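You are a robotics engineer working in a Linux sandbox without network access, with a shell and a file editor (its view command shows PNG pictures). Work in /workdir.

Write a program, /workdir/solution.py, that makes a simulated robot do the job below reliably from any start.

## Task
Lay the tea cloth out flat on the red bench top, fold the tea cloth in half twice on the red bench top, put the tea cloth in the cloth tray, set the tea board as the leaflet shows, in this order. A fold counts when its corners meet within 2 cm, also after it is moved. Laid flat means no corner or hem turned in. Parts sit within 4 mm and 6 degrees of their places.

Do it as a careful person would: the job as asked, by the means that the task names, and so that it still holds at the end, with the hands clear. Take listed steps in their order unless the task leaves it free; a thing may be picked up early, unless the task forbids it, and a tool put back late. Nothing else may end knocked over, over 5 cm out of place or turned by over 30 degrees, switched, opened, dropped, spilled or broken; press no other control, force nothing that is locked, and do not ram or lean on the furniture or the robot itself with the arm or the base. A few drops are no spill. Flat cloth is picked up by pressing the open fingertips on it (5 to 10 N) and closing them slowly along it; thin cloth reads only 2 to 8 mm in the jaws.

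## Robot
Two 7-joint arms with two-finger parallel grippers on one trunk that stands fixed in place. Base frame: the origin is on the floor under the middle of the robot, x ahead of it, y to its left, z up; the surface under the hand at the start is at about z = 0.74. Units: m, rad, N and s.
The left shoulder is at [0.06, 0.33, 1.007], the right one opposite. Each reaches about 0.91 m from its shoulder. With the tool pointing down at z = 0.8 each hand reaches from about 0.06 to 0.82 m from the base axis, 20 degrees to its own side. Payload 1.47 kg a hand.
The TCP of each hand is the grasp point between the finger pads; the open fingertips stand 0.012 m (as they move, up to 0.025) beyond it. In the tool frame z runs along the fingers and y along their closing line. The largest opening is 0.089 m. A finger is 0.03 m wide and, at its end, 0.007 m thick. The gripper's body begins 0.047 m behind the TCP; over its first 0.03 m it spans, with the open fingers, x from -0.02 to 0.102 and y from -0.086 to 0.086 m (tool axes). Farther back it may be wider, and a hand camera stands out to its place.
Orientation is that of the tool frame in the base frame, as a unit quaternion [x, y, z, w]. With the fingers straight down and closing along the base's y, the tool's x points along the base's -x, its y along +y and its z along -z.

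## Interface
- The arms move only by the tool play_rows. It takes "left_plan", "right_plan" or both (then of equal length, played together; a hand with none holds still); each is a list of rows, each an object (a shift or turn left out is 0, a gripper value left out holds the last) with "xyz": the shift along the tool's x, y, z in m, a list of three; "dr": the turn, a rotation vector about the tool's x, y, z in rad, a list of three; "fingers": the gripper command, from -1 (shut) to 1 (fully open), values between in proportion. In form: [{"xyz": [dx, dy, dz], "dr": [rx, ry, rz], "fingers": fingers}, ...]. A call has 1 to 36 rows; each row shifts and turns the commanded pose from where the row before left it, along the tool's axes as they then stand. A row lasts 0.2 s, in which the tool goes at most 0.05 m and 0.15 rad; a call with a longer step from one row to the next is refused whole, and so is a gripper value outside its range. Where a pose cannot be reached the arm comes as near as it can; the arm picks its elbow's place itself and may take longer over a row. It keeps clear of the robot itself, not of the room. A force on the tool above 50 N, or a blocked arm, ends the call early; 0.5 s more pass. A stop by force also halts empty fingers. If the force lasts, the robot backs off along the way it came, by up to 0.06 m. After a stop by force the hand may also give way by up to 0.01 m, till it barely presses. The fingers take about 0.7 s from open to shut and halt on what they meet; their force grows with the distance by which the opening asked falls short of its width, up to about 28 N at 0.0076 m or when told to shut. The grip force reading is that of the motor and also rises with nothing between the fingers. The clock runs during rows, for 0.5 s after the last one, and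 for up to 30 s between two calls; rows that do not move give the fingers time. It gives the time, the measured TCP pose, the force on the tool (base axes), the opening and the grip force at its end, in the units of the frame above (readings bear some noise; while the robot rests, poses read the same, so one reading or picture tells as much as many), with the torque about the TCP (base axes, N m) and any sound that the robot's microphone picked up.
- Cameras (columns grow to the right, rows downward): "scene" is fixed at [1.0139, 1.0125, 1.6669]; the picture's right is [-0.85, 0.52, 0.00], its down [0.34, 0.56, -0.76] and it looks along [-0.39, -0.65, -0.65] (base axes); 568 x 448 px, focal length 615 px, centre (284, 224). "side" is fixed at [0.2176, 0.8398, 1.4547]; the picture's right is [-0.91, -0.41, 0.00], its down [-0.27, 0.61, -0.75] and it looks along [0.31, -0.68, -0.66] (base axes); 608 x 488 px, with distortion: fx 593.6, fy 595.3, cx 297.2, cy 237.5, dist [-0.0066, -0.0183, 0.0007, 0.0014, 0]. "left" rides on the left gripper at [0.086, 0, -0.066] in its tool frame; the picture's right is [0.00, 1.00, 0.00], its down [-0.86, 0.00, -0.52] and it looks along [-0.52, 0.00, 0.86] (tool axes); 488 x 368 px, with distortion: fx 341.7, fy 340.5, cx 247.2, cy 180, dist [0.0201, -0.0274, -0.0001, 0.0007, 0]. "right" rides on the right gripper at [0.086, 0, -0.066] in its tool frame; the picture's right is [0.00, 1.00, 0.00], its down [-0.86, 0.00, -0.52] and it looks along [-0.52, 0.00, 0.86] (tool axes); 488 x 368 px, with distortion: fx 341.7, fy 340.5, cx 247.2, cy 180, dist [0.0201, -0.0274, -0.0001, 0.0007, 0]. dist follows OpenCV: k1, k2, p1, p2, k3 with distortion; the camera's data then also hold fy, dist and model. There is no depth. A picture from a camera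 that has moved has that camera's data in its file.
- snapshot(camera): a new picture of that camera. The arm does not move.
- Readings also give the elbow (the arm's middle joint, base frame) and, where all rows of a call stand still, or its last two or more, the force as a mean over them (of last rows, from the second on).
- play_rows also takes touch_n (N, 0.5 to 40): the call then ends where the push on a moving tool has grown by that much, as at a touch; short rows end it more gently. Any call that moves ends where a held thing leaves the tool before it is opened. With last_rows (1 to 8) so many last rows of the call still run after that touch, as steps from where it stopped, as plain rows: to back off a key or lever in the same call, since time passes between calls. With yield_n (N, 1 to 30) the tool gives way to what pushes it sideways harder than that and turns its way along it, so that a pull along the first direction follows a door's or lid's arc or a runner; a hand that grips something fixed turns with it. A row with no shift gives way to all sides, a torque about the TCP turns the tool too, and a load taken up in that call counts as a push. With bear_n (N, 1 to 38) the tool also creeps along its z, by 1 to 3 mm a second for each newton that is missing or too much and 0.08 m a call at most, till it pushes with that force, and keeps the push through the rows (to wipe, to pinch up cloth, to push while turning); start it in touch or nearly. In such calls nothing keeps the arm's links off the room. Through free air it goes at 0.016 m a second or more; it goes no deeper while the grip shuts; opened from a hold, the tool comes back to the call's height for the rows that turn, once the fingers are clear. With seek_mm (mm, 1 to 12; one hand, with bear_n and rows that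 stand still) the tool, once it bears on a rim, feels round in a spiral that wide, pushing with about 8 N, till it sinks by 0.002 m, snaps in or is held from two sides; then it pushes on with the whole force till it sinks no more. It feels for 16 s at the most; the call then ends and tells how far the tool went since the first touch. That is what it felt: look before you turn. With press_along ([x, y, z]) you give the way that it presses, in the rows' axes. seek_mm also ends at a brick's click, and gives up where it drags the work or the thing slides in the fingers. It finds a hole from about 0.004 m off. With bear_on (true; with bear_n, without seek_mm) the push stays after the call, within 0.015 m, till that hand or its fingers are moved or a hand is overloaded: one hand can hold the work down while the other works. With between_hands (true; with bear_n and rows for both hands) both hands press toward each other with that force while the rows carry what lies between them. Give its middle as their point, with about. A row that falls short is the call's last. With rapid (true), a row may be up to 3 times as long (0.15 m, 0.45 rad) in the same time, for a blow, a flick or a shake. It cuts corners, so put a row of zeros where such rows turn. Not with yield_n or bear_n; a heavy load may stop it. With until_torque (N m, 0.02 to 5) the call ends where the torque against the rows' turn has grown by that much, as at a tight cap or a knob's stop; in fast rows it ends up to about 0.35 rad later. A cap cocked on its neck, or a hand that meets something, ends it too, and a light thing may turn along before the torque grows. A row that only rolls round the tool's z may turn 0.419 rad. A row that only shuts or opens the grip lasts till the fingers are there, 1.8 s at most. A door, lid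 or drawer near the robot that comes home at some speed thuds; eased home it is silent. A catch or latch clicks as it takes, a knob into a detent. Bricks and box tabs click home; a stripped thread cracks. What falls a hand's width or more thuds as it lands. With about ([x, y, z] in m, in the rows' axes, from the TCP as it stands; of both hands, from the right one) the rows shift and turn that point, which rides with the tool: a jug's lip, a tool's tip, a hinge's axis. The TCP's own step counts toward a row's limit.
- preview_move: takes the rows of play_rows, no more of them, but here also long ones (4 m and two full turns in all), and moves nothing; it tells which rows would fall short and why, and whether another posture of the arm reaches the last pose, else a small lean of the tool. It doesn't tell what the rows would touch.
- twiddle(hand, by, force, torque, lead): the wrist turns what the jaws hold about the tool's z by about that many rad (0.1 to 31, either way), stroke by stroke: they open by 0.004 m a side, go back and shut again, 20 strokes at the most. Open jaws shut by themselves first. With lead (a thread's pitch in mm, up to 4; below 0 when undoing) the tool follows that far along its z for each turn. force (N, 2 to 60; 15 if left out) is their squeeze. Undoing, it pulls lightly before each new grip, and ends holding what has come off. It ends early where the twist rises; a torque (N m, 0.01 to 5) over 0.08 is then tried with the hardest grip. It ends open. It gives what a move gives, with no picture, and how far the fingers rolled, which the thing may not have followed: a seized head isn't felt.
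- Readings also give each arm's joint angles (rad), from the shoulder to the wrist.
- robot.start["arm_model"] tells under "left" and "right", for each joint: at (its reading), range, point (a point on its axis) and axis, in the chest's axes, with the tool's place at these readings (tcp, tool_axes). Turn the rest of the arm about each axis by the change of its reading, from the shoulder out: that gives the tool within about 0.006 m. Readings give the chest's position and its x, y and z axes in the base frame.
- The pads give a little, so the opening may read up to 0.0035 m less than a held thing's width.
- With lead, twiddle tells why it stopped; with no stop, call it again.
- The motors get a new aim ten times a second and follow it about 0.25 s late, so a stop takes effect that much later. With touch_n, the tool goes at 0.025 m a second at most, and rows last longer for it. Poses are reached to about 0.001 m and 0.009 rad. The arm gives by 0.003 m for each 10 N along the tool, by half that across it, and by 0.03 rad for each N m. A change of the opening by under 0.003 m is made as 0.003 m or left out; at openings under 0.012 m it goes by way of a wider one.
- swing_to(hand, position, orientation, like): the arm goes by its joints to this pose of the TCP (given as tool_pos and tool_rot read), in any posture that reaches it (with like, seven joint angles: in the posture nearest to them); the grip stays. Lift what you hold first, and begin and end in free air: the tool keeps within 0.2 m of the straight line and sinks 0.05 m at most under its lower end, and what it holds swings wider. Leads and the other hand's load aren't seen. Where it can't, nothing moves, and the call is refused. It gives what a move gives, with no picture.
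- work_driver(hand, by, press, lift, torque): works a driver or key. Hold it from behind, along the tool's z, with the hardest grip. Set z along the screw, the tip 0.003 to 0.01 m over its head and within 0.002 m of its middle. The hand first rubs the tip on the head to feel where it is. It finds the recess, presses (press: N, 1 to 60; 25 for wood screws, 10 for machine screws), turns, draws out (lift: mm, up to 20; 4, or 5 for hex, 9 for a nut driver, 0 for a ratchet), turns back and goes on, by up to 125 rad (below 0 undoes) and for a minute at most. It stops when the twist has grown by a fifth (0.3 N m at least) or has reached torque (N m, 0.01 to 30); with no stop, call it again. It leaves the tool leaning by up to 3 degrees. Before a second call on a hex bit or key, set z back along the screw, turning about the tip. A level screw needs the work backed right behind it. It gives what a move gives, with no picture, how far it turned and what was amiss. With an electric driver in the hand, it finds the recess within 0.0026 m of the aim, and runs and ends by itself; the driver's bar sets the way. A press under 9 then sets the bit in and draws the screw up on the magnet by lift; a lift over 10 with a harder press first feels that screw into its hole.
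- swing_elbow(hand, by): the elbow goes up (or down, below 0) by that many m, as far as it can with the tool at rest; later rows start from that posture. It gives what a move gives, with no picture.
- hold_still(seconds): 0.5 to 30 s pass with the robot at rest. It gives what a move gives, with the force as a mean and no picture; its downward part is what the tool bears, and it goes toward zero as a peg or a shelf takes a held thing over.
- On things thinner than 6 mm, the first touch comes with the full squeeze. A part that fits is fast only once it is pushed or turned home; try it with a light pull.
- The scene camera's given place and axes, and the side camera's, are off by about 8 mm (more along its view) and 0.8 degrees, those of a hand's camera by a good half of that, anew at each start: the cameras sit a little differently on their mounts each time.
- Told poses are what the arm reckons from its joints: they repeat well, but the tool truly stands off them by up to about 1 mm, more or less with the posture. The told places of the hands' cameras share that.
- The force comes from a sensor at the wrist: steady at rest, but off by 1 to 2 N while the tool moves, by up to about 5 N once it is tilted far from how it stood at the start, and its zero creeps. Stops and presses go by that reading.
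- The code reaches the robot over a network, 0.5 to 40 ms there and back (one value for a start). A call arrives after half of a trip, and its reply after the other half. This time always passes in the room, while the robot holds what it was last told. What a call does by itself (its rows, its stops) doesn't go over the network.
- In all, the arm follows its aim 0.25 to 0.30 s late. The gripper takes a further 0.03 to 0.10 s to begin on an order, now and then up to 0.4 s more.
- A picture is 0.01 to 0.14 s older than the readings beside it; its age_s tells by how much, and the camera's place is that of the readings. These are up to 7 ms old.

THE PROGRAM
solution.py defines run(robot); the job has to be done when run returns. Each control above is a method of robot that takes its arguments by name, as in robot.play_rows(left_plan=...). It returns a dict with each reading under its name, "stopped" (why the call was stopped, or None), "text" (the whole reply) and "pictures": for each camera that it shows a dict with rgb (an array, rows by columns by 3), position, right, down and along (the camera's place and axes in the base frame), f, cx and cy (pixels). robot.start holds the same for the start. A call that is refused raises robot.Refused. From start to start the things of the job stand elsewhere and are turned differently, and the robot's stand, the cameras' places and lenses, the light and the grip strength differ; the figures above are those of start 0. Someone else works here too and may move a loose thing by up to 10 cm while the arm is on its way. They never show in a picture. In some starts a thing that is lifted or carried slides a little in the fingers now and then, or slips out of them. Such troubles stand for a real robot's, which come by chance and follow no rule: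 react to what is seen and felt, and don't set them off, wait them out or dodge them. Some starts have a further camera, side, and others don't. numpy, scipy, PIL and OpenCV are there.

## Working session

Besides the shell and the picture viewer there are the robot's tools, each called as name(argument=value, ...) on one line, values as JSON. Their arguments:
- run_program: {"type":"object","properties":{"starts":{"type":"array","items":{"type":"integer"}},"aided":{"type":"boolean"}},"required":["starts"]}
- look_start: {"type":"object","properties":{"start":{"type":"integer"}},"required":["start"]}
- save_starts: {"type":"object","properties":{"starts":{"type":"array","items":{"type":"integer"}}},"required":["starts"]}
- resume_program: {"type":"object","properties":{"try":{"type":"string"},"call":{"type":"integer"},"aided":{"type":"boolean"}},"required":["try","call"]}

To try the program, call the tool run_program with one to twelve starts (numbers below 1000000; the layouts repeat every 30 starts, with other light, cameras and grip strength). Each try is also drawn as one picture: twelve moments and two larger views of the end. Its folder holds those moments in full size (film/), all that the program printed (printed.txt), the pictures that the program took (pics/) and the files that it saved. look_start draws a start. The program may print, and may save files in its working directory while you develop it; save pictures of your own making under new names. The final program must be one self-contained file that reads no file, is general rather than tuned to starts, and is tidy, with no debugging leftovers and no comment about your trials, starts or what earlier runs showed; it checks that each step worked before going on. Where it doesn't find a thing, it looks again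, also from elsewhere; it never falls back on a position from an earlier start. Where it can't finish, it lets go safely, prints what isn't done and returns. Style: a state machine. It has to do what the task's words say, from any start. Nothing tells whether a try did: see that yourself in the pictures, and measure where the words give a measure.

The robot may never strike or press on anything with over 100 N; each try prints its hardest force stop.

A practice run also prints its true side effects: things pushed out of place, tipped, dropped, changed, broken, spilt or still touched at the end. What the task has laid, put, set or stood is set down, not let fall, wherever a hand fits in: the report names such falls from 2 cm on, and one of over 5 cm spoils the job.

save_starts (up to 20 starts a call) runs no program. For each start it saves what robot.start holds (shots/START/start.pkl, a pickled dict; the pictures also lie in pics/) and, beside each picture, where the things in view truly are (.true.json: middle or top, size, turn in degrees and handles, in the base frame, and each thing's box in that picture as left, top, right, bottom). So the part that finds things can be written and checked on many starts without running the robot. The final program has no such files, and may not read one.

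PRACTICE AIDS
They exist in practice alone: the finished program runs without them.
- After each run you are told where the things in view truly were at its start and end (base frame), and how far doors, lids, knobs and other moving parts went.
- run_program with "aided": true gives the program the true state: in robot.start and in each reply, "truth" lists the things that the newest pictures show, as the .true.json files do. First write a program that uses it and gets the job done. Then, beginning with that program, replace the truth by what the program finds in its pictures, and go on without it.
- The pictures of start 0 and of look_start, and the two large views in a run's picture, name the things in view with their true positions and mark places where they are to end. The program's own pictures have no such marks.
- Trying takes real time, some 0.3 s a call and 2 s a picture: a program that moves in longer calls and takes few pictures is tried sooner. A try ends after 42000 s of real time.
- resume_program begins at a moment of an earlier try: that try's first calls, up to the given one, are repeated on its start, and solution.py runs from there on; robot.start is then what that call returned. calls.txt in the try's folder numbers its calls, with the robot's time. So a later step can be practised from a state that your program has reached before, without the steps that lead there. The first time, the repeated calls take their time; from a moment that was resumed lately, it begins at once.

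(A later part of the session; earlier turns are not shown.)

```bash
cd /workdir; cat dev/m_geo.py dev/m_arm.py dev/m_view.py
```

```text
PI = np.pi
HANDS = ("left", "right")
OTHER = {"left": "right", "right": "left"}
SIDE = {"left": 1.0, "right": -1.0}
SHOULDER = {"left": np.array([0.06, 0.33, 1.007]), "right": np.array([0.06, -0.33, 1.007])}
BENCH_Z = 0.74
OPEN = 0.089
UPPER_ARM, FOREARM = 0.298, 0.351
CAMERA_AT = np.array([0.086, 0.0, -0.066])
CAMERA_AXES = np.array([[0, 1, 0], [-0.855, 0, -0.518], [-0.518, 0, 0.855]]).T
CAMERA_TILT = 0.545
HAND_BALLS = np.array([  # x, y, z in the tool frame and radius
    [0, 0, 0.005, 0.022], [0, 0.03, -0.055, 0.04], [0, -0.03, -0.055, 0.04], [0, 0, -0.11, 0.058],
    [-0.03, 0, -0.11, 0.035], [0.088, 0, -0.072, 0.03], [0, 0, -0.18, 0.05], [0, 0, -0.25, 0.06]])


class Trouble(Exception):
    """A step did not come out as it should."""


def wrap(angle):
    return (angle + PI) % (2 * PI) - PI


def norm(v):
    return np.linalg.norm(v, axis=-1)


def unit(v):
    return np.asarray(v, float) / max(norm(v), 1e-12)


def heading(angle):
    return np.array([np.cos(angle), np.sin(angle)])


def angle_of(v):
    return float(np.arctan2(v[1], v[0]))


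def across(v):
    return np.array([-v[1], v[0]])


def turned(v, angle):
    return np.asarray(v, float) @ np.array([heading(angle), across(heading(angle))])


def above(xy, height):
    return np.array([xy[0], xy[1], BENCH_Z + height])


def tip_length(width):
    """How far the fingertips stand beyond the TCP at an opening."""
    return np.sqrt(0.055 ** 2 - (width / 2 - 0.009) ** 2) - 0.030


def finger_command(width):
    return float(np.clip(2 * width / OPEN - 1, -1, 1))


# A pose is [x, y, z, yaw, lean x, lean y]. The hand's camera looks along the yaw, the
# jaws close across it, and the lean is the way in which the fingers tip from straight down.

def rotation(pose):
    lean = Rot.from_rotvec([pose[5], -pose[4], 0]).as_matrix()
    return lean @ Rot.from_euler("z", pose[3]).as_matrix() @ np.diag([-1.0, 1.0, -1.0])


def attitude(R):
    """The yaw and the lean of a tool that is turned so."""
    lean = unit(R[:2, 2]) * np.arctan2(norm(R[:2, 2]), -R[2, 2])
    return angle_of(-(Rot.from_rotvec([lean[1], -lean[0], 0]).as_matrix().T @ R)[:, 0]), lean


def easy_yaw(hand, point):
    """The yaw at which the last joint stands in the middle of its range."""
    return angle_of(point[:2] - SHOULDER[hand][:2]) + PI


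def twist(hand, point, yaw):
    return wrap(yaw - easy_yaw(hand, point))


def flange_of(hand, pose):
    """Where the last joint is, seen from the shoulder."""
    return pose[:3] - 0.2467 * rotation(pose)[:, 2] - SHOULDER[hand]


def wrist_distance(hand, pose):
    z, flange = rotation(pose)[:, 2], flange_of(hand, pose)
    return norm(flange - 0.076 * unit(flange - z * (flange @ z)))


def reach(hand, xy):
    return norm(np.asarray(xy)[..., :2] - SHOULDER[hand][:2])


def pose_at(hand, point, yaw, lean=(0, 0), beyond=0.0):
    """The pose with the spot `beyond` the TCP at a point, leaning outward if the reach needs it."""
    point = np.asarray(point, float)
    outward = unit(point[:2] - SHOULDER[hand][:2])
    for extra in np.arange(0, 0.9, 0.01):
        pose = np.r_[point, yaw, np.add(lean, extra * outward)]
        pose[:3] -= beyond * rotation(pose)[:, 2]
        if wrist_distance(hand, pose) < 0.636:
            break
    return pose


def view_pose(target, distance, yaw, tilt=CAMERA_TILT, hand=None):
    """The pose that aims a hand's camera at a target. The full tilt looks straight down; with
    the hand named, it looks as much aslant as keeps the wrist in reach and away from the shoulder."""
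    outward = unit(target[:2] - SHOULDER[hand][:2]) if hand else 0
    for extra in sorted(np.arange(-0.6, 0.9, 0.02), key=abs):
        pose = np.r_[0, 0, 0, yaw, extra * outward - tilt * heading(yaw)]
        pose[:3] = target - rotation(pose) @ (CAMERA_AT + distance * CAMERA_AXES[:, 2])
        if not hand or wrist_distance(hand, pose) < 0.63 and norm(flange_of(hand, pose)[:2]) > 0.28:
            break
    return pose


def hand_shape(width):
    """Balls that cover the hand at an opening: x, y, z in the tool frame and radius."""
    finger = [(x, y, z, radius) for x in (-0.01, 0, 0.01)
              for y, z, radius in ((0.0035, tip_length(width) - 0.004, 0.005), (0.005, 0.003, 0.006), (0.009, -0.018, 0.009))]
    finger += [(0, 0.018, -0.042, 0.017), (0, 0.02, -0.065, 0.022)]
    return np.array([(x, side * (width / 2 + y), z, radius) for x, y, z, radius in finger for side in (-1, 1)]
                    + [(0, 0, -0.085, 0.038), (0.05, 0, -0.073, 0.025), (0.085, 0, -0.073, 0.026), (0, 0, -0.13, 0.06), (0, 0, -0.2, 0.06)])


def placed(poses, shape):
    return np.array([pose[:3] + shape[:, :3] @ rotation(pose).T for pose in poses])


def arm_balls(hand, pose, elbow=None):
    """The centres and radii of balls that cover an arm. An elbow that isn't given points upward."""
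    R, shoulder = rotation(pose), SHOULDER[hand]
    centres = pose[:3] + HAND_BALLS[:, :3] @ R.T
    inward = unit(shoulder - centres[-1])
    wrist = centres[-1] + 0.076 * unit(inward - R[:, 2] * (inward @ R[:, 2]))
    if elbow is None:
        way, length = unit(wrist - shoulder), norm(wrist - shoulder)
        along = np.clip((UPPER_ARM ** 2 - FOREARM ** 2 + length ** 2) / (2 * length), -UPPER_ARM, UPPER_ARM)
        elbow = shoulder + along * way + np.sqrt(UPPER_ARM ** 2 - along ** 2) * unit([0, 0, 1] - way * way[2])
    links = np.vstack([np.linspace(wrist, elbow, 7), np.linspace(elbow, shoulder, 5)[1:]])
    return np.vstack([centres, links]), np.r_[HAND_BALLS[:, 3], np.full(len(links), 0.062)]


def arm_gap(poses):
    """The room between the two arms."""
    (a, ra), (b, rb) = (arm_balls(hand, poses[hand]) for hand in HANDS)
    return (norm(a[:, None] - b[None]) - ra[:, None] - rb[None]).min()
HOME = {"left": np.array([0.44, 0.45, 1.1, PI, 0, 0]), "right": np.array([0.5, -0.27, 1.1, PI, 0, 0])}


class Arms:
    """Moves both arms through lists of poses and keeps the last readings."""

    def __init__(self, robot):
        self.robot = robot
        self.last = robot.start
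        self.mounts = {hand: np.zeros(6) for hand in HANDS}
        self.rest = {"left": pose_at("left", [0.42, 0.58, 1.08], PI), "right": pose_at("right", [0.5, -0.35, 1.08], PI)}

    def pose(self, hand):
        yaw, lean = attitude(Rot.from_quat(self.last[hand + "_tool_rot"]).as_matrix())
        return np.r_[self.last[hand + "_tool_pos"], yaw, lean]

    def width(self, hand):
        return self.last[hand + "_width"]

    def tip(self, hand):
        pose = self.pose(hand)
        return pose[:3] + tip_length(self.width(hand)) * rotation(pose)[:, 2]

    def call(self, control, **arguments):
        try:
            self.last = control(**arguments)
        except self.robot.Refused as refusal:
            raise Trouble("a call was refused: %s" % refusal) from None
        return self.last["stopped"]

    def play(self, plans, **options):
        return self.call(self.robot.play_rows, **{hand + "_plan": rows for hand, rows in plans.items()}, **options)

    def rows(self, ways, step, turn):
        tracks = {}
        for hand, way in ways.items():
            track = np.vstack([self.pose(hand), way])
            track[:, 3] = [easy_yaw(hand, p) + twist(hand, p, p[3]) for p in track]
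            tracks[hand] = track
        legs = np.diff(np.array(list(tracks.values())), axis=1)
        counts = np.ceil(np.maximum(norm(legs[..., :3]) / step, norm(legs[..., 3:]) / turn).max(0) + 1e-6).astype(int)
        plans = {}
        for hand, track in tracks.items():
            poses = np.vstack([track[:1]] + [np.linspace(track[i], track[i + 1], n + 1)[1:] for i, n in enumerate(counts)])
            turns = [rotation(p) for p in poses]
            plans[hand] = [{"xyz": (turns[i].T @ (poses[i + 1, :3] - poses[i, :3])).tolist(),
                            "dr": Rot.from_matrix(turns[i].T @ turns[i + 1]).as_rotvec().tolist()}
                           for i in range(len(poses) - 1)]
        return plans

    def move(self, ways, step=0.045, turn=0.13, width=None, **options):
        """Takes each hand through its poses. Returns why it stopped if options allow a stop."""
        ways = {hand: np.array([pose_at(hand, p[:3], p[3], p[4:]) for p in np.atleast_2d(way)]) for hand, way in ways.items()}
        if step <= 0.005:
            self.wait(0.5)
        plans = self.rows(ways, step, turn)
        if width is not None:
            for rows in plans.values():
                rows[0]["fingers"] = finger_command(width)
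        for first in range(0, len(next(iter(plans.values()))), 36):
            stopped = self.play({hand: rows[first:first + 36] for hand, rows in plans.items()}, **options)
            if stopped and options:
                return stopped
            if stopped:
                raise Trouble("a move was stopped: " + str(stopped))
        for hand, way in ways.items():
            if norm(self.pose(hand)[:3] - way[-1, :3]) > 0.015:
                log("SHORT", hand, way[-1], self.pose(hand), self.last[hand + "_joint angles"])
                raise Trouble("the %s hand fell short" % hand)
        return None

    def shift(self, hands, by, **options):
        return self.move({hand: self.pose(hand) + np.r_[by, 0, 0, 0] for hand in hands}, **options)

    def nudge(self, steps, **options):
        """Shifts each hand by its steps from where it was last told to be, as while it presses on something."""
        return self.play({hand: [{"xyz": (rotation(self.pose(hand)).T @ step).tolist()} for step in own]
                          for hand, own in steps.items()}, **options)

    def grip(self, hands, width):
        self.play({hand: [{"fingers": finger_command(width)}] for hand in hands})

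    def wait(self, seconds):
        self.call(self.robot.hold_still, seconds=seconds)

    def swing(self, hand, pose):
        """Goes to a pose by the joints, into the posture with the elbow up and the wrist untwisted."""
        bearing = easy_yaw(hand, pose) - PI
        like = [-SIDE[hand] * bearing, -0.3, 0, 2.0, 0, 1.4, 0]
        self.call(self.robot.swing_to, hand=hand, position=pose[:3].tolist(), like=like,
                  orientation=Rot.from_matrix(rotation(pose)).as_quat().tolist())

    def askew(self, hand):
        """Whether an elbow has wandered aside."""
        return abs(self.last[hand + "_joint angles"][2]) > 0.5 or self.last[hand + "_elbow"][2] < SHOULDER[hand][2] + 0.2

    def halfway(self, hand):
        """A pose on the way to the place of rest that keeps the wrist away from the shoulder."""
        pose = self.pose(hand)
        middle = (pose + self.rest[hand]) / 2
        middle[:2] += unit(middle[:2] - SHOULDER[hand][:2]) * max(0.44 - reach(hand, middle), 0)
        middle[3] = easy_yaw(hand, middle) + (twist(hand, pose, pose[3]) + twist(hand, self.rest[hand], PI)) / 2
        return middle

    def park(self, hands):
        """Takes hands that are in free air to their places of rest, and brings back their elbows.
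        The right elbow comes back first, as a wall may stand on its side."""
        ways = {hand: [self.halfway(hand), self.rest[hand]] for hand in hands
                if norm(self.pose(hand)[:3] - self.rest[hand][:3]) > 0.01 and not (hand == "right" and self.askew(hand))}
        if ways:
            self.move(ways)
        for hand in filter(self.askew, hands):
            dbg(log, "straighten", hand, np.array(self.last[hand + "_joint angles"][:3]), self.pose(hand)[:3])
            if hand == "right" and arm_gap({hand: HOME[hand], "left": self.pose("left")}) > 0.1:
                self.swing(hand, HOME[hand])
                self.move({hand: self.rest[hand]})
            else:
                self.swing(hand, self.rest[hand])

    def untangle(self):
        """Frees arms that have run into each other or to the end of a joint."""
        for hand in 2 * HANDS:
            with suppress(Trouble):
                self.shift([hand], [0, 0, 0.05], step=0.02, rapid=False)
            with suppress(Trouble):
                self.shift([hand], 0.1 * unit(HOME[hand][:3] - self.pose(hand)[:3]), step=0.02, rapid=False)
        for hand in 2 * HANDS:
            with suppress(Trouble):
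                self.swing(hand, HOME[hand])

    def view(self, hand, settle=0.5):
        self.wait(settle)
        self.shot = self.robot.snapshot(camera=hand)
        view = View(self.shot["pictures"][hand], self.width(hand), self.mounts[hand])
        view.hide(*arm_balls(OTHER[hand], self.pose(OTHER[hand]), np.array(self.last[OTHER[hand] + "_elbow"])))
        return view
class View:
    """One picture of a hand's camera, with its geometry."""

    def __init__(self, picture, width, mount=np.zeros(6)):
        self.rgb = picture["rgb"]
        self.told = np.array(picture["position"], float), np.array([picture["right"], picture["down"], picture["along"]], float).T
        self.seat(mount)
        self.K = np.array([[picture["f"], 0, picture["cx"]], [0, picture.get("fy", picture["f"]), picture["cy"]], [0, 0, 1.0]])
        self.dist = np.array(picture.get("dist", np.zeros(5)), float)
        self.clear = np.full(self.rgb.shape[:2], 255, np.uint8)
        end = tip_length(width) + 0.003
        for side in (-1, 1):
            box = [[x, side * (width / 2 + y), z] for x in (-0.018, 0.018)
                   for y, z in ((-0.003, end), (0.011, end), (-0.003, -0.05), (0.034, -0.05))]
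            outline = self.pixels((np.array(box) - CAMERA_AT) @ CAMERA_AXES)
            cv2.fillConvexPoly(self.clear, cv2.convexHull(outline.astype(np.int32)), 0)

    def tints(self):
        """Green over red, blue over green, and brightness, as logarithms less those of the bench."""
        level = np.log(cv2.GaussianBlur(self.rgb.astype(np.float32), (0, 0), 0.8) + 6)
        layers = level[..., 1] - level[..., 0], level[..., 2] - level[..., 1], level.mean(-1)
        seen = self.clear > 0
        bench = seen & (layers[0] < np.percentile(layers[0][seen], 10) + 0.15)
        return np.dstack([layer - np.median(layer[bench]) for layer in layers])

    def seat(self, mount):
        """Corrects the told place of the camera by a shift and a turn in its own axes."""
        eye, axes = self.told
        self.eye, self.axes = eye + axes @ mount[:3], axes @ Rot.from_rotvec(mount[3:]).as_matrix()
        return self

    def hide(self, centres, radii):
        """Marks what lies behind these balls as not shown."""
        seen = (centres - self.eye) @ self.axes
        for spot, pixel, radius in zip(seen, self.pixels(seen), radii):
            if spot[2] > 0.03 and norm(spot[:2]) < 1.1 * spot[2] + radius:
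                size = self.K[0, 0] * radius * norm(spot) / spot[2] ** 2
                cv2.circle(self.clear, tuple(int(v) for v in pixel), int(size), 0, -1)

    def pixels(self, seen):
        depth = np.maximum(seen[..., 2], 1e-3)
        x, y = seen[..., 0] / depth, seen[..., 1] / depth
        r = np.minimum(x * x + y * y, 1.2)
        k1, k2, p1, p2, k3 = self.dist
        gain = 1 + r * (k1 + r * (k2 + r * k3))
        u = x * gain + 2 * p1 * x * y + p2 * (r + 2 * x * x)
        v = y * gain + p1 * (r + 2 * y * y) + 2 * p2 * x * y
        return np.stack([self.K[0, 0] * u + self.K[0, 2], self.K[1, 1] * v + self.K[1, 2]], -1)

    def project(self, points):
        return self.pixels((np.asarray(points, float) - self.eye) @ self.axes)

    def ground(self, pixels, z):
        """Where the rays through the pixels meet the level z."""
        pixels = np.asarray(pixels, float)
        flat = cv2.undistortPoints(pixels.reshape(-1, 1, 2), self.K, self.dist).reshape(-1, 2)
        rays = np.c_[flat, np.ones(len(flat))] @ self.axes.T
        return (self.eye + rays * ((z - self.eye[2]) / rays[:, 2])[:, None]).reshape(pixels.shape[:-1] + (3,))

    def plan(self, grid, z, image=None):
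        """The picture drawn onto a level grid, and which cells it shows."""
        pixels = self.project(np.dstack([grid.points(), np.full(grid.shape, z)])).astype(np.float32)
        return (cv2.remap(self.rgb if image is None else image, pixels, None, cv2.INTER_LINEAR),
                cv2.remap(self.clear, pixels, None, cv2.INTER_NEAREST) > 0)


class Grid:
    """Square cells over a part of the bench; rows run along x and columns along y."""

    def __init__(self, low, high, cell):
        self.low, self.cell = np.asarray(low, float), cell
        self.shape = tuple(np.ceil((np.asarray(high) - self.low) / cell).astype(int))

    def points(self):
        return self.low + self.cell * np.moveaxis(np.indices(self.shape), 0, -1)

    def polygon(self, corners):
        index = np.rint(16 * (np.asarray(corners)[:, ::-1] - self.low[::-1]) / self.cell).astype(np.int32)
        return cv2.fillPoly(np.zeros(self.shape, np.uint8), [index], 1, shift=4) > 0

    def sample(self, image, points, outside=0.0):
        index = (np.asarray(points, float)[..., :2] - self.low) / self.cell
        values = ndimage.map_coordinates(image, index.reshape(-1, 2).T, output=np.float32, order=1, cval=outside)
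        return values.reshape(index.shape[:-1])


def largest(mask):
    labels, count = ndimage.label(mask)
    return labels == 1 + np.argmax(np.bincount(labels.ravel())[1:]) if count else mask


def falls(profiles, offsets):
    """The offset at which each profile falls most steeply."""
    slope = -np.gradient(profiles, axis=1)
    weights = np.maximum(slope - 0.6 * slope.max(1, keepdims=True), 0) + 1e-9
    return (weights * offsets).sum(1) / weights.sum(1)


def lookup(image, pixels):
    index = np.moveaxis(np.rint(pixels).astype(int), -1, 0)
    return image[index[1].clip(0, image.shape[0] - 1), index[0].clip(0, image.shape[1] - 1)]
```

```bash
cd /workdir; cat dev/m_bench.py
```

```text
# A kind of part: the radius and height of its rim, its full height, the width at which it is gripped
# and the fingertips' height there, and its looks (size, green, blue, hollowness) with their leeway.
Kind = namedtuple("Kind", "name count radius rim height width grip looks leeway")
POT = Kind("pot", 1, 0.029, 0.062, 0.062, 0.058, 0.035, (1.02, 0.69, 0.0, 0.65), (0.03, 0.05, 0.05, 0.25))
STRAINER = Kind("strainer", 1, 0.029, 0.045, 0.045, 0.058, 0.037, (1.015, 0.49, 0.11, 0.13), (0.03, 0.04, 0.05, 0.15))
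LID = Kind("lid", 1, 0.0255, 0.009, 0.03, 0.017, 0.019, (1.02, 0.65, 0.02, -0.09), (0.03, 0.04, 0.05, 0.08))
CADDY = Kind("caddy", 1, 0.022, 0.064, 0.064, 0.044, 0.036, (0.98, 0.0, -0.3, -0.1), (0.03, 0.12, 0.1, 0.1))
CUP = Kind("cup", 4, 0.022, 0.038, 0.038, 0.044, 0.018, (1.035, 0.7, 0.0, 0.45), (0.03, 0.05, 0.05, 0.18))
KINDS = (POT, STRAINER, LID, CADDY, CUP)

BOARD_SIZE, BOARD_TOP = np.array([0.252, 0.148]), 0.022
TRAY_SIZE, TRAY_TOP = np.array([0.21, 0.21]), 0.022
LEAFLET_SIZE, LEAFLET_TOP = np.array([0.42, 0.193]), 0.27
RECESSES = np.array([  # x and y on the board, and radius
    [-0.048, 0.038, 0.0247], [0.048, 0.038, 0.0228],
    [-0.096, -0.038, 0.0137], [-0.032, -0.038, 0.0137], [0.032, -0.038, 0.0137], [0.096, -0.038, 0.0137]])
MAP = Grid([0.1, -0.9], [1.0, 1.1], 0.005)
FAN = np.array([heading(angle) for angle in np.arange(0, 2 * PI, PI / 16)])


class Part:
    """A part, its place, the level on which it stands, and how doubtful its sighting was."""

    def __init__(self, kind, at, base=0.0, doubt=0.0):
        self.kind, self.at, self.base, self.doubt = kind, at, base, doubt


class Box(namedtuple("Box", "centre yaw size")):
    """A rectangular thing on the bench."""

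    def place(self, local):
        return self.centre + turned(local, self.yaw)

    def distance(self, points):
        """How far points are outside it; below 0 within."""
        beyond = abs(turned(points - self.centre, -self.yaw)) - self.size / 2
        return norm(np.maximum(beyond, 0)) + np.minimum(beyond.max(-1), 0)


def find_box(layer, size, least):
    """The rectangle that best covers a marked patch of the map, or None."""
    half = int(norm(size) / 2 / MAP.cell) + 5
    cells = MAP.cell * np.moveaxis(np.mgrid[-half:half + 1, -half:half + 1], 0, -1)
    best, found = least, None
    for yaw in np.radians(np.arange(-135, 45 if size[0] != size[1] else -45, 2)):
        distance = Box(np.zeros(2), yaw, size).distance(cells)
        inside = np.clip(0.5 - distance / MAP.cell, 0, 1)
        around = (1 - inside) * (distance < 0.02)
        score = cv2.filter2D(layer.astype(np.float32), -1, inside / inside.sum() - 0.5 * around / around.sum())
        if score.max() > best:
            best, found = score.max(), Box(MAP.low + MAP.cell * np.array(np.unravel_index(score.argmax(), score.shape)), yaw, size)
    return found


def colour_maps(views):
    """For each cell of the map, how many views show it, show bare bench, the board's and the tray's wood."""
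    maps = np.zeros((4,) + MAP.shape)
    for view in views:
        green, blue, _ = np.moveaxis(view.tints(), -1, 0)
        yellow = green - blue
        bare = (abs(yellow) < 0.2) & (green > -0.2) & (green < 0.28)
        board = (yellow > 0.48) & (blue < -0.14) & (green > 0.24) & (green < 0.45)
        tray = (yellow > 0.22) & (yellow < 0.48) & (green > 0.08) & (green < 0.3)
        for layer, mask, height in zip(maps, (np.ones_like(bare), bare, board, tray), (0, 0, BOARD_TOP, 0.012)):
            image, shown = view.plan(MAP, BENCH_Z + height, mask.astype(np.float32))
            layer += image * shown
    return maps[0], maps[1], maps[2] / np.maximum(maps[0], 1), maps[3] / np.maximum(maps[0], 1)


def fit_circle(grid, image, shown, centre, radius, reaches):
    """Fits a circle to the places where an image falls off outward. Also returns the share that fits."""
    for far in reaches:
        offsets = np.linspace(-far, far, 25) * grid.cell
        ways = FAN[grid.sample(shown.astype(np.float32), centre + (radius + 3 * grid.cell) * FAN) > 0.99]
        if len(ways) < 12:
            return centre, radius, 0.0
        profiles = grid.sample(image, centre + (radius + offsets[:, None]) * ways[:, None])
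        points = centre + (radius + falls(profiles, offsets))[:, None] * ways
        fit = optimize.least_squares(lambda x: (norm(points - x[:2]) - x[2]) / grid.cell, np.r_[centre, radius],
                                     loss="cauchy", f_scale=0.4, x_scale=grid.cell)
        centre, radius = fit.x[:2], fit.x[2]
    return centre, radius, (abs(fit.fun) < 0.7).sum() / len(FAN)


def find_parts(view, base=0.0):
    """The parts that stand upright at a level in a picture, known by their rims."""
    level = BENCH_Z + base + 0.04
    depth = view.eye[2] - level
    corners = view.ground(np.array([[0, 0], [0, 1], [1, 0], [1, 1]]) * view.rgb.shape[1::-1], level)[:, :2]
    grid = Grid(np.maximum(corners.min(0), view.eye[:2] - 1.3 * depth), np.minimum(corners.max(0), view.eye[:2] + 1.3 * depth),
                max(depth / view.K[0, 0], 0.0008))
    image, shown = view.plan(grid, level, view.tints())
    green, blue, light = np.moveaxis(image, -1, 0)
    pale = light + (green - blue) / 3 - blue
    edge = pale if base == 0 else abs(green + blue) + 0.6 * pale if base < 0.06 else 2 * (green - blue) + 0.3 * light
    glare = (view.plan(grid, level)[0][..., 0] > 245).astype(np.float32)
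    slope = np.array(np.gradient(cv2.GaussianBlur(edge, (0, 0), 1.0))) * ndimage.binary_erosion(shown, iterations=3)
    slope = (slope / (np.hypot(*slope) + 0.03)).astype(np.float32)
    radii = np.array([kind.radius * depth / (depth + 0.04 - kind.rim) for kind in KINDS])
    guesses = np.outer(radii, 1.02 + np.array([-0.006, 0, 0.006]) / depth).ravel()
    scores = []
    for radius in guesses / grid.cell:
        steps = np.mgrid[-int(radius) - 4:int(radius) + 5, -int(radius) - 4:int(radius) + 5]
        ring = np.exp(-(np.hypot(*steps) - radius) ** 2 / 2)
        scores.append(-sum(cv2.filter2D(slope[k], -1, ring * steps[k] / radius / ring.sum()) for k in (0, 1)))
    best = np.max(scores, axis=0)
    parts = []
    for cell in np.argwhere((best == ndimage.maximum_filter(best, int(2 * radii.min() / grid.cell))) & (best > 0.33)):
        guess = guesses[np.argmax([score[tuple(cell)] for score in scores])]
        centre, radius, share = fit_circle(grid, edge, shown, grid.low + grid.cell * cell, guess, (3.5, 2.5))

        def band(layer, inner, outer):
            return np.median(grid.sample(layer, centre + radius * np.linspace(inner, outer, 4)[:, None, None] * FAN))

        looks = band(green, 0.6, 0.9), band(blue, 0.6, 0.9), band(pale, 0.88, 0.95) - band(pale, 0.6, 0.75)
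        if band(glare, 0, 0.9) > 0.5 and base < 0.06 and abs(radius / radii[KINDS.index(CADDY)] - 1) < 0.05:
            looks = CADDY.looks[1:]
        odds = [norm((np.r_[radius / size, looks] - kind.looks) / kind.leeway) for kind, size in zip(KINDS, radii)]
        if share > 0.6 and min(odds) < 4.5:
            kind = KINDS[np.argmin(odds)]
            at = view.ground(view.project(np.r_[centre, level]), BENCH_Z + base + kind.rim)[:2]
            parts.append(Part(kind, at, base, min(odds) + 8 * (1 - share) + 2 * norm(at - view.eye[:2]) / depth))
    return parts


def board_edges():
    """Points along the edges of the board, and the way outward at each."""
    normals = np.repeat([[1, 0], [-1, 0], [0, 1], [0, -1]], 20, axis=0)
    along = np.tile(np.linspace(-0.9, 0.9, 20), 4)[:, None] * abs(normals[:, ::-1])
    return (normals + along) * BOARD_SIZE / 2, normals


def fit_board(views, board, mount, calibrate):
    """Fits the board to its edges in pictures from above; to calibrate, also the camera's seat on its mount."""
    points, normals = board_edges()
    level = BENCH_Z + BOARD_TOP
    spread = np.r_[0.004, 0.004, 0.008, 0.008, 0.008, 0.008] * calibrate
    state = np.r_[np.zeros(6), board.centre, board.yaw, 0]
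    for far in (0.018, 0.006, 0.004):
        offsets, found = np.linspace(-far, far, 41), []
        for view in views:
            view.seat(mount + state[:6] * spread)
            lines = state[6:8] + turned(points[:, None] + offsets[:, None] * normals[:, None], state[8])
            pixels = view.project(np.dstack([lines, np.full(lines.shape[:2], level)])).astype(np.float32)
            image = cv2.GaussianBlur(view.rgb[..., 1].astype(np.float32), (0, 0), 0.7)
            shown = cv2.remap(view.clear, pixels, None, cv2.INTER_NEAREST).all(1)
            edges = points + falls(cv2.remap(image, pixels, None, cv2.INTER_CUBIC), offsets)[:, None] * normals
            found.append((view, view.project(np.c_[state[6:8] + turned(edges, state[8]), np.full(len(edges), level)]), shown))

        def misfit(x):
            return np.concatenate([
                (((turned(view.seat(mount + x[:6] * spread).ground(pixels, level)[:, :2] - x[6:8], -x[8]) - points) * normals).sum(1)
                 - x[9])[shown] for view, pixels, shown in found])

        state = optimize.least_squares(lambda x: np.r_[misfit(x) / 0.0004, x[:6], x[9] / 0.0005], state, loss="cauchy",
                                       x_scale=np.r_[np.ones(6), 0.003, 0.003, 0.01, 0.001]).x
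    if (abs(misfit(state)) < 0.0008).sum() < 40 * len(views):
        raise Trouble("the board's edges are not where they were expected")
    return Box(state[6:8], state[8], BOARD_SIZE), mount + state[:6] * spread


def recess_darkness(view, board):
    """How much darker the picture is within the recesses than around them."""
    rings = board.place(RECESSES[:, None, None, :2] + (RECESSES[:, 2, None] + [-0.003, 0.004])[..., None, None] * FAN)
    light = lookup(view.tints()[..., 2], view.project(np.concatenate([rings, np.full(rings.shape[:-1] + (1,), BENCH_Z + BOARD_TOP)], -1)))
    return np.median(light[:, 1] - light[:, 0], axis=1)


class Bench:
    """What is known of the bench top and the things on it."""

    def __init__(self, arms):
        self.arms = arms
        self.board = self.tray = self.leaflet = self.zone = self.heap = None
        self.loose, self.seated = [], {}
        self.surveys = 0

    def survey(self):
        """Looks over the whole bench with both hands' cameras; if parts are missing, once more from other places."""
        arms, views = self.arms, []
        for _ in range(2):
            aside = np.array([(0, 0), (0.05, 0.07), (-0.02, 0.12)][self.surveys % 3])
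            self.surveys += 1
            for ys, xs in (((0.32, -0.3), (0.36, 0.53, 0.7)), ((0.64, 0.02), (0.7, 0.53, 0.36))):
                for x in xs:
                    arms.move({hand: view_pose(above(aside + [x, y], 0), 0.5, PI, hand=hand) for hand, y in zip(HANDS, ys)}, width=OPEN)
                    views += [arms.view(hand) for hand in HANDS]
            if self.outline(views)[1][0] < -0.58:
                for x in (0.38, 0.66):
                    arms.move({"right": view_pose(above([x, -0.56], 0), 0.5, PI, hand="right")})
                    views.append(arms.view("right"))
            self.read(views)
            arms.rest["right"] = pose_at("right", [0.49, max(self.ends[0] - 0.04, -0.55), 1.08], PI)
            arms.park(HANDS)
            dbg(log, "survey", len(self.loose), len(self.seated))
            if len(self.loose) + len(self.seated) >= len(SEATS):
                return

    def outline(self, views):
        """The bench's near edge, and its ends."""
        bare = largest(ndimage.binary_opening(colour_maps(views)[1] > 0.6, iterations=2))
        rows, columns = np.flatnonzero(bare.sum(1) > 60), np.flatnonzero(bare.sum(0) > 25)
        if not len(rows) or not len(columns):
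            raise Trouble("the bench is not in view")
        return MAP.low[0] + MAP.cell * rows[0], MAP.low[1] + MAP.cell * columns[[0, -1]]

    def read(self, views):
        cells = MAP.points()
        seen, bare, board, tray = colour_maps(views)
        self.near, self.ends = self.outline(views)
        self.top = (cells[..., 0] >= self.near) & (cells[..., 1] >= self.ends[0]) & (cells[..., 1] <= self.ends[1])
        taken = self.top & (bare < 0.6)
        found = find_box(board * self.top, BOARD_SIZE, 0.25), find_box(tray * self.top, TRAY_SIZE, 0.25) or self.tray
        if None in found:
            raise Trouble("the board or the tray is not in view")
        self.take_board(found[0])
        self.tray = found[1]
        taken &= (self.board.distance(cells) > 0.012) & (self.tray.distance(cells) > 0.012)
        self.leaflet = find_box(taken * np.where(seen > 0, 1.0, 0.5), LEAFLET_SIZE, 0.35) or Box(np.array([2.0, 0]), 0, LEAFLET_SIZE)
        taken &= self.leaflet.distance(cells) > 0.012
        self.loose = []
        for part in sorted((part for view in views for part in find_parts(view)), key=lambda part: part.doubt):
            if (part.doubt < 7 and self.near - 0.02 < part.at[0] < 0.87
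                    and self.leaflet.distance(part.at) > 0 and self.board.distance(part.at) > 0
                    and all(norm(part.at - other.at) > 0.035 for other in self.loose)
                    and sum(other.kind is part.kind for other in self.loose) < part.kind.count):
                self.loose.append(part)
                taken &= norm(cells - part.at) > part.kind.radius + 0.008
        self.clutter = ndimage.binary_opening(taken & (seen > 0), iterations=2)
        self.heap = largest(self.clutter & (cells[..., 0] < 0.86))

    def heap_middle(self):
        """The middle of the largest thing that is none of those known, or None."""
        return MAP.points()[self.heap].mean(0) if self.heap.sum() * MAP.cell ** 2 > 0.004 else None

    def open_cells(self, grid, parts=True):
        """The cells of the bench top on which nothing known stands."""
        cells = grid.points()
        free = self.inset(cells) > 0.004
        for box in (self.board, self.tray, self.leaflet):
            free &= box.distance(cells) > 0.008
        for part in self.loose if parts else ():
            free &= norm(cells - part.at) > part.kind.radius + 0.012
        return free

    def choose_zone(self):
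        """Picks the work place for the cloth, and the place of its first fold."""
        cells, free = MAP.points(), self.open_cells(MAP, False)
        costs = 8 * np.maximum(0.2 - MAP.cell * ndimage.distance_transform_cdt(free, "chessboard"), 0)
        costs += 3 * np.maximum(0.24 - self.leaflet.distance(cells), 0) + norm((cells - [0.48, 0]) * [0.6, 1])
        costs += 3 * np.maximum(cells[..., 1] - 0.08, 0)
        for hand in HANDS:
            costs += 4 * np.maximum(reach(hand, cells + [0.15, SIDE[hand] * 0.06]) - 0.71, 0)
        for part in self.loose:
            costs += 0.03 * (abs(cells - part.at).max(-1) < 0.25)
        self.zone = cells[np.unravel_index(np.argmin(costs), costs.shape)]
        ahead = ~free & (abs(cells[..., 1] - self.zone[1]) < 0.16) & (cells[..., 0] > self.zone[0])
        self.far = cells[ahead][:, 0].min(initial=1.0)
        self.fold = np.array([max(self.near + 0.16, min(self.far - 0.2, 0.47)), self.zone[1]])
        self.track = self.tow_track(self.fold + [-0.129, 0.074], 0, 1)

    def out_of_way(self, points):
        """How far points are from where the cloth and the hands need room."""
        heap = self.zone if self.heap_middle() is None else self.heap_middle()
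        boxes = (Box(self.zone, 0, np.array([0.49, 0.53])), Box(self.fold - [0.035, 0.25], 0, np.array([0.24, 0.2])),
                 Box((heap + self.zone) / 2, angle_of(heap - self.zone), np.array([norm(heap - self.zone), 0.28])))
        return np.min([box.distance(points) for box in boxes] + [self.off_track(points)], axis=0)

    def off_track(self, points):
        """How far parts at these points are from the way of the folded cloth to the tray."""
        places, yaws = self.track
        middles = np.vstack([places + far * np.c_[np.cos(yaws), np.sin(yaws)] for far in (0.04, 0.11)])
        return spatial.KDTree(middles[self.tray.distance(middles) > -0.02]).query(points)[0] - 0.135

    def tow_track(self, tail, yaw, heed):
        """A smooth way along which the folded cloth can be drawn into the tray: places of its trailing edge, and headings.
        The more heed it takes of the parts, the further it goes round them."""
        share = np.linspace(0, 1, 36)[:, None]
        weights = np.hstack([(1 - share) ** 3, 3 * share * (1 - share) ** 2, 3 * share ** 2 * (1 - share), share ** 3])
        outline = np.array([(x, y) for x in (0, 0.05, 0.1, 0.15) for y in (-0.075, 0, 0.075)])
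        options = []
        for side, askew, first, last in product(range(4), (-0.12, 0, 0.12), *[(0.04, 0.07, 0.1, 0.14, 0.2, 0.28, 0.38)] * 2):
            inward = heading(self.tray.yaw + side * PI / 2 + askew)
            end = self.tray.centre - (0.063 - 0.05 * abs(askew)) * inward
            places = weights @ np.array([tail, tail + first * heading(yaw), end - last * inward, end])
            steps = np.gradient(places, axis=0)
            yaws = np.unwrap(np.r_[yaw, np.arctan2(steps[1:, 1], steps[1:, 0])])
            ways = np.c_[np.cos(yaws), np.sin(yaws)]
            cloth = places[:, None] + outline[:, :1] * ways[:, None] + outline[:, 1:] * ways[:, None, ::-1] * [-1, 1]
            lengths, bends = norm(np.diff(places, axis=0)), abs(np.diff(yaws))
            options.append((lengths.sum() + 0.1 * bends.sum() + 2 * np.maximum(bends - lengths / 0.11, 0).sum() + 1.5 * abs(askew)
                            + 0.5 * (yaws[np.argmax(self.tray.distance(cloth).min(1) < 0)] - yaws[-1] + askew) ** 2
                            + 30 * max(0.012 - self.board.distance(cloth).min(), 0) + 40 * max(0.03 - self.leaflet.distance(cloth).min(), 0)
                            + 30 * max(-self.inset(cloth).min() - 0.01, 0) + heed * sum(max(0.055 - norm(cloth - part.at).min(), 0) for part in self.loose)
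                            + 8 * max(abs(reach("left", places + 0.11 * ways) - 0.5).max() - 0.22, 0), places, yaws))
        return min(options, key=lambda option: option[0])[1:]

    def find_tray(self):
        self.arms.move({"left": view_pose(above(self.tray.centre - [0.03, 0], 0), 0.45, PI, hand="left")}, width=OPEN)
        tray = find_box(colour_maps([self.arms.view("left")])[3] * self.top, TRAY_SIZE, 0.25)
        if tray is None:
            raise Trouble("the tray is not where it was")
        self.tray = tray

    def surroundings(self, points, skip=()):
        """The level distance from points to each thing on the bench, and the things' heights."""
        parts = [part for part in self.loose + list(self.seated.values()) if part not in skip]
        discs = [[*part.at, part.kind.radius, part.base + part.kind.rim + 0.008 * (part.kind is LID)] for part in parts]
        discs += [[*part.at, LID.width / 2, part.base + LID.height] for part in parts if part.kind is LID]
        discs += [[*cell, 0.014, 0.06 if cell[0] < 0.85 else 0.15] for cell in MAP.points()[::4, ::4][self.clutter[::4, ::4]]]
        discs = np.array(discs + [[2, 0, 0, 0]])
        points = np.asarray(points)[..., :2]
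        boxes = [(self.board, BOARD_TOP), (self.tray, TRAY_TOP)] + [
            (self.leaflet._replace(size=LEAFLET_SIZE * [1, 1 - low]), LEAFLET_TOP * (low + 0.25)) for low in (0, 0.25, 0.5, 0.75)]
        distances = np.concatenate([norm(points[..., None, :] - discs[:, :2]) - discs[:, 2],
                                    np.stack([box.distance(points) for box, _ in boxes], -1)], -1)
        return distances, np.r_[discs[:, 3], [height for _, height in boxes]]

    def gaps(self, poses, width, skip=()):
        """The room that a hand has at each pose."""
        shape = hand_shape(width)
        centres = placed(poses, shape)
        distances, heights = self.surroundings(centres, skip)
        return (np.hypot(np.maximum(distances, 0), np.maximum(centres[..., 2:] - BENCH_Z - heights, 0)).min(-1) - shape[:, 3]).min(-1)

    def inset(self, points):
        """How far points are within the edges of the bench top."""
        return np.minimum(points[..., 0] - self.near, np.minimum(points[..., 1] - self.ends[0], self.ends[1] - points[..., 1]))

    def take_board(self, box):
        """Keeps a newly seen place of the board, the same way round as before."""
        flip = self.board is not None and np.cos(box.yaw - self.board.yaw) < 0
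        self.board = box._replace(yaw=wrap(box.yaw + PI * flip))
        for seat, part in self.seated.items():
            part.at = self.place_of(seat)

    def place_of(self, seat):
        return self.board.place(RECESSES[seat.recess, :2])

    def board_pose(self, height, turn=0.0, tilt=0.28):
        """A pose with the left camera over the board, so that it sees none of its sides."""
        yaw = easy_yaw("left", self.board.centre) + turn
        pose = np.r_[0, 0, 0, yaw, -tilt * heading(yaw)]
        pose[:3] = above(self.board.centre - 0.05 * heading(yaw), BOARD_TOP + height) - rotation(pose) @ CAMERA_AT
        return pose

    def calibrate(self):
        """Finds how the left camera sits on its mount, and which way round the board lies."""
        arms, views = self.arms, []
        for height, turn, tilt in ((0.4, 0, 0.3), (0.4, 1.5, 0.4), (0.22, 1.5, 0.2), (0.22, 0, 0.2), (0.22, -1.5, 0.2), (0.4, -1.5, 0.4)):
            arms.move({"left": self.board_pose(height, turn, tilt)}, width=OPEN)
            views.append(arms.view("left"))
        arms.park(["left"])
        board, arms.mounts["left"] = fit_board(views, self.board, np.zeros(6), True)
        self.board = max((board, board._replace(yaw=wrap(board.yaw + PI))), key=lambda box: recess_darkness(views[0], box).sum())
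```

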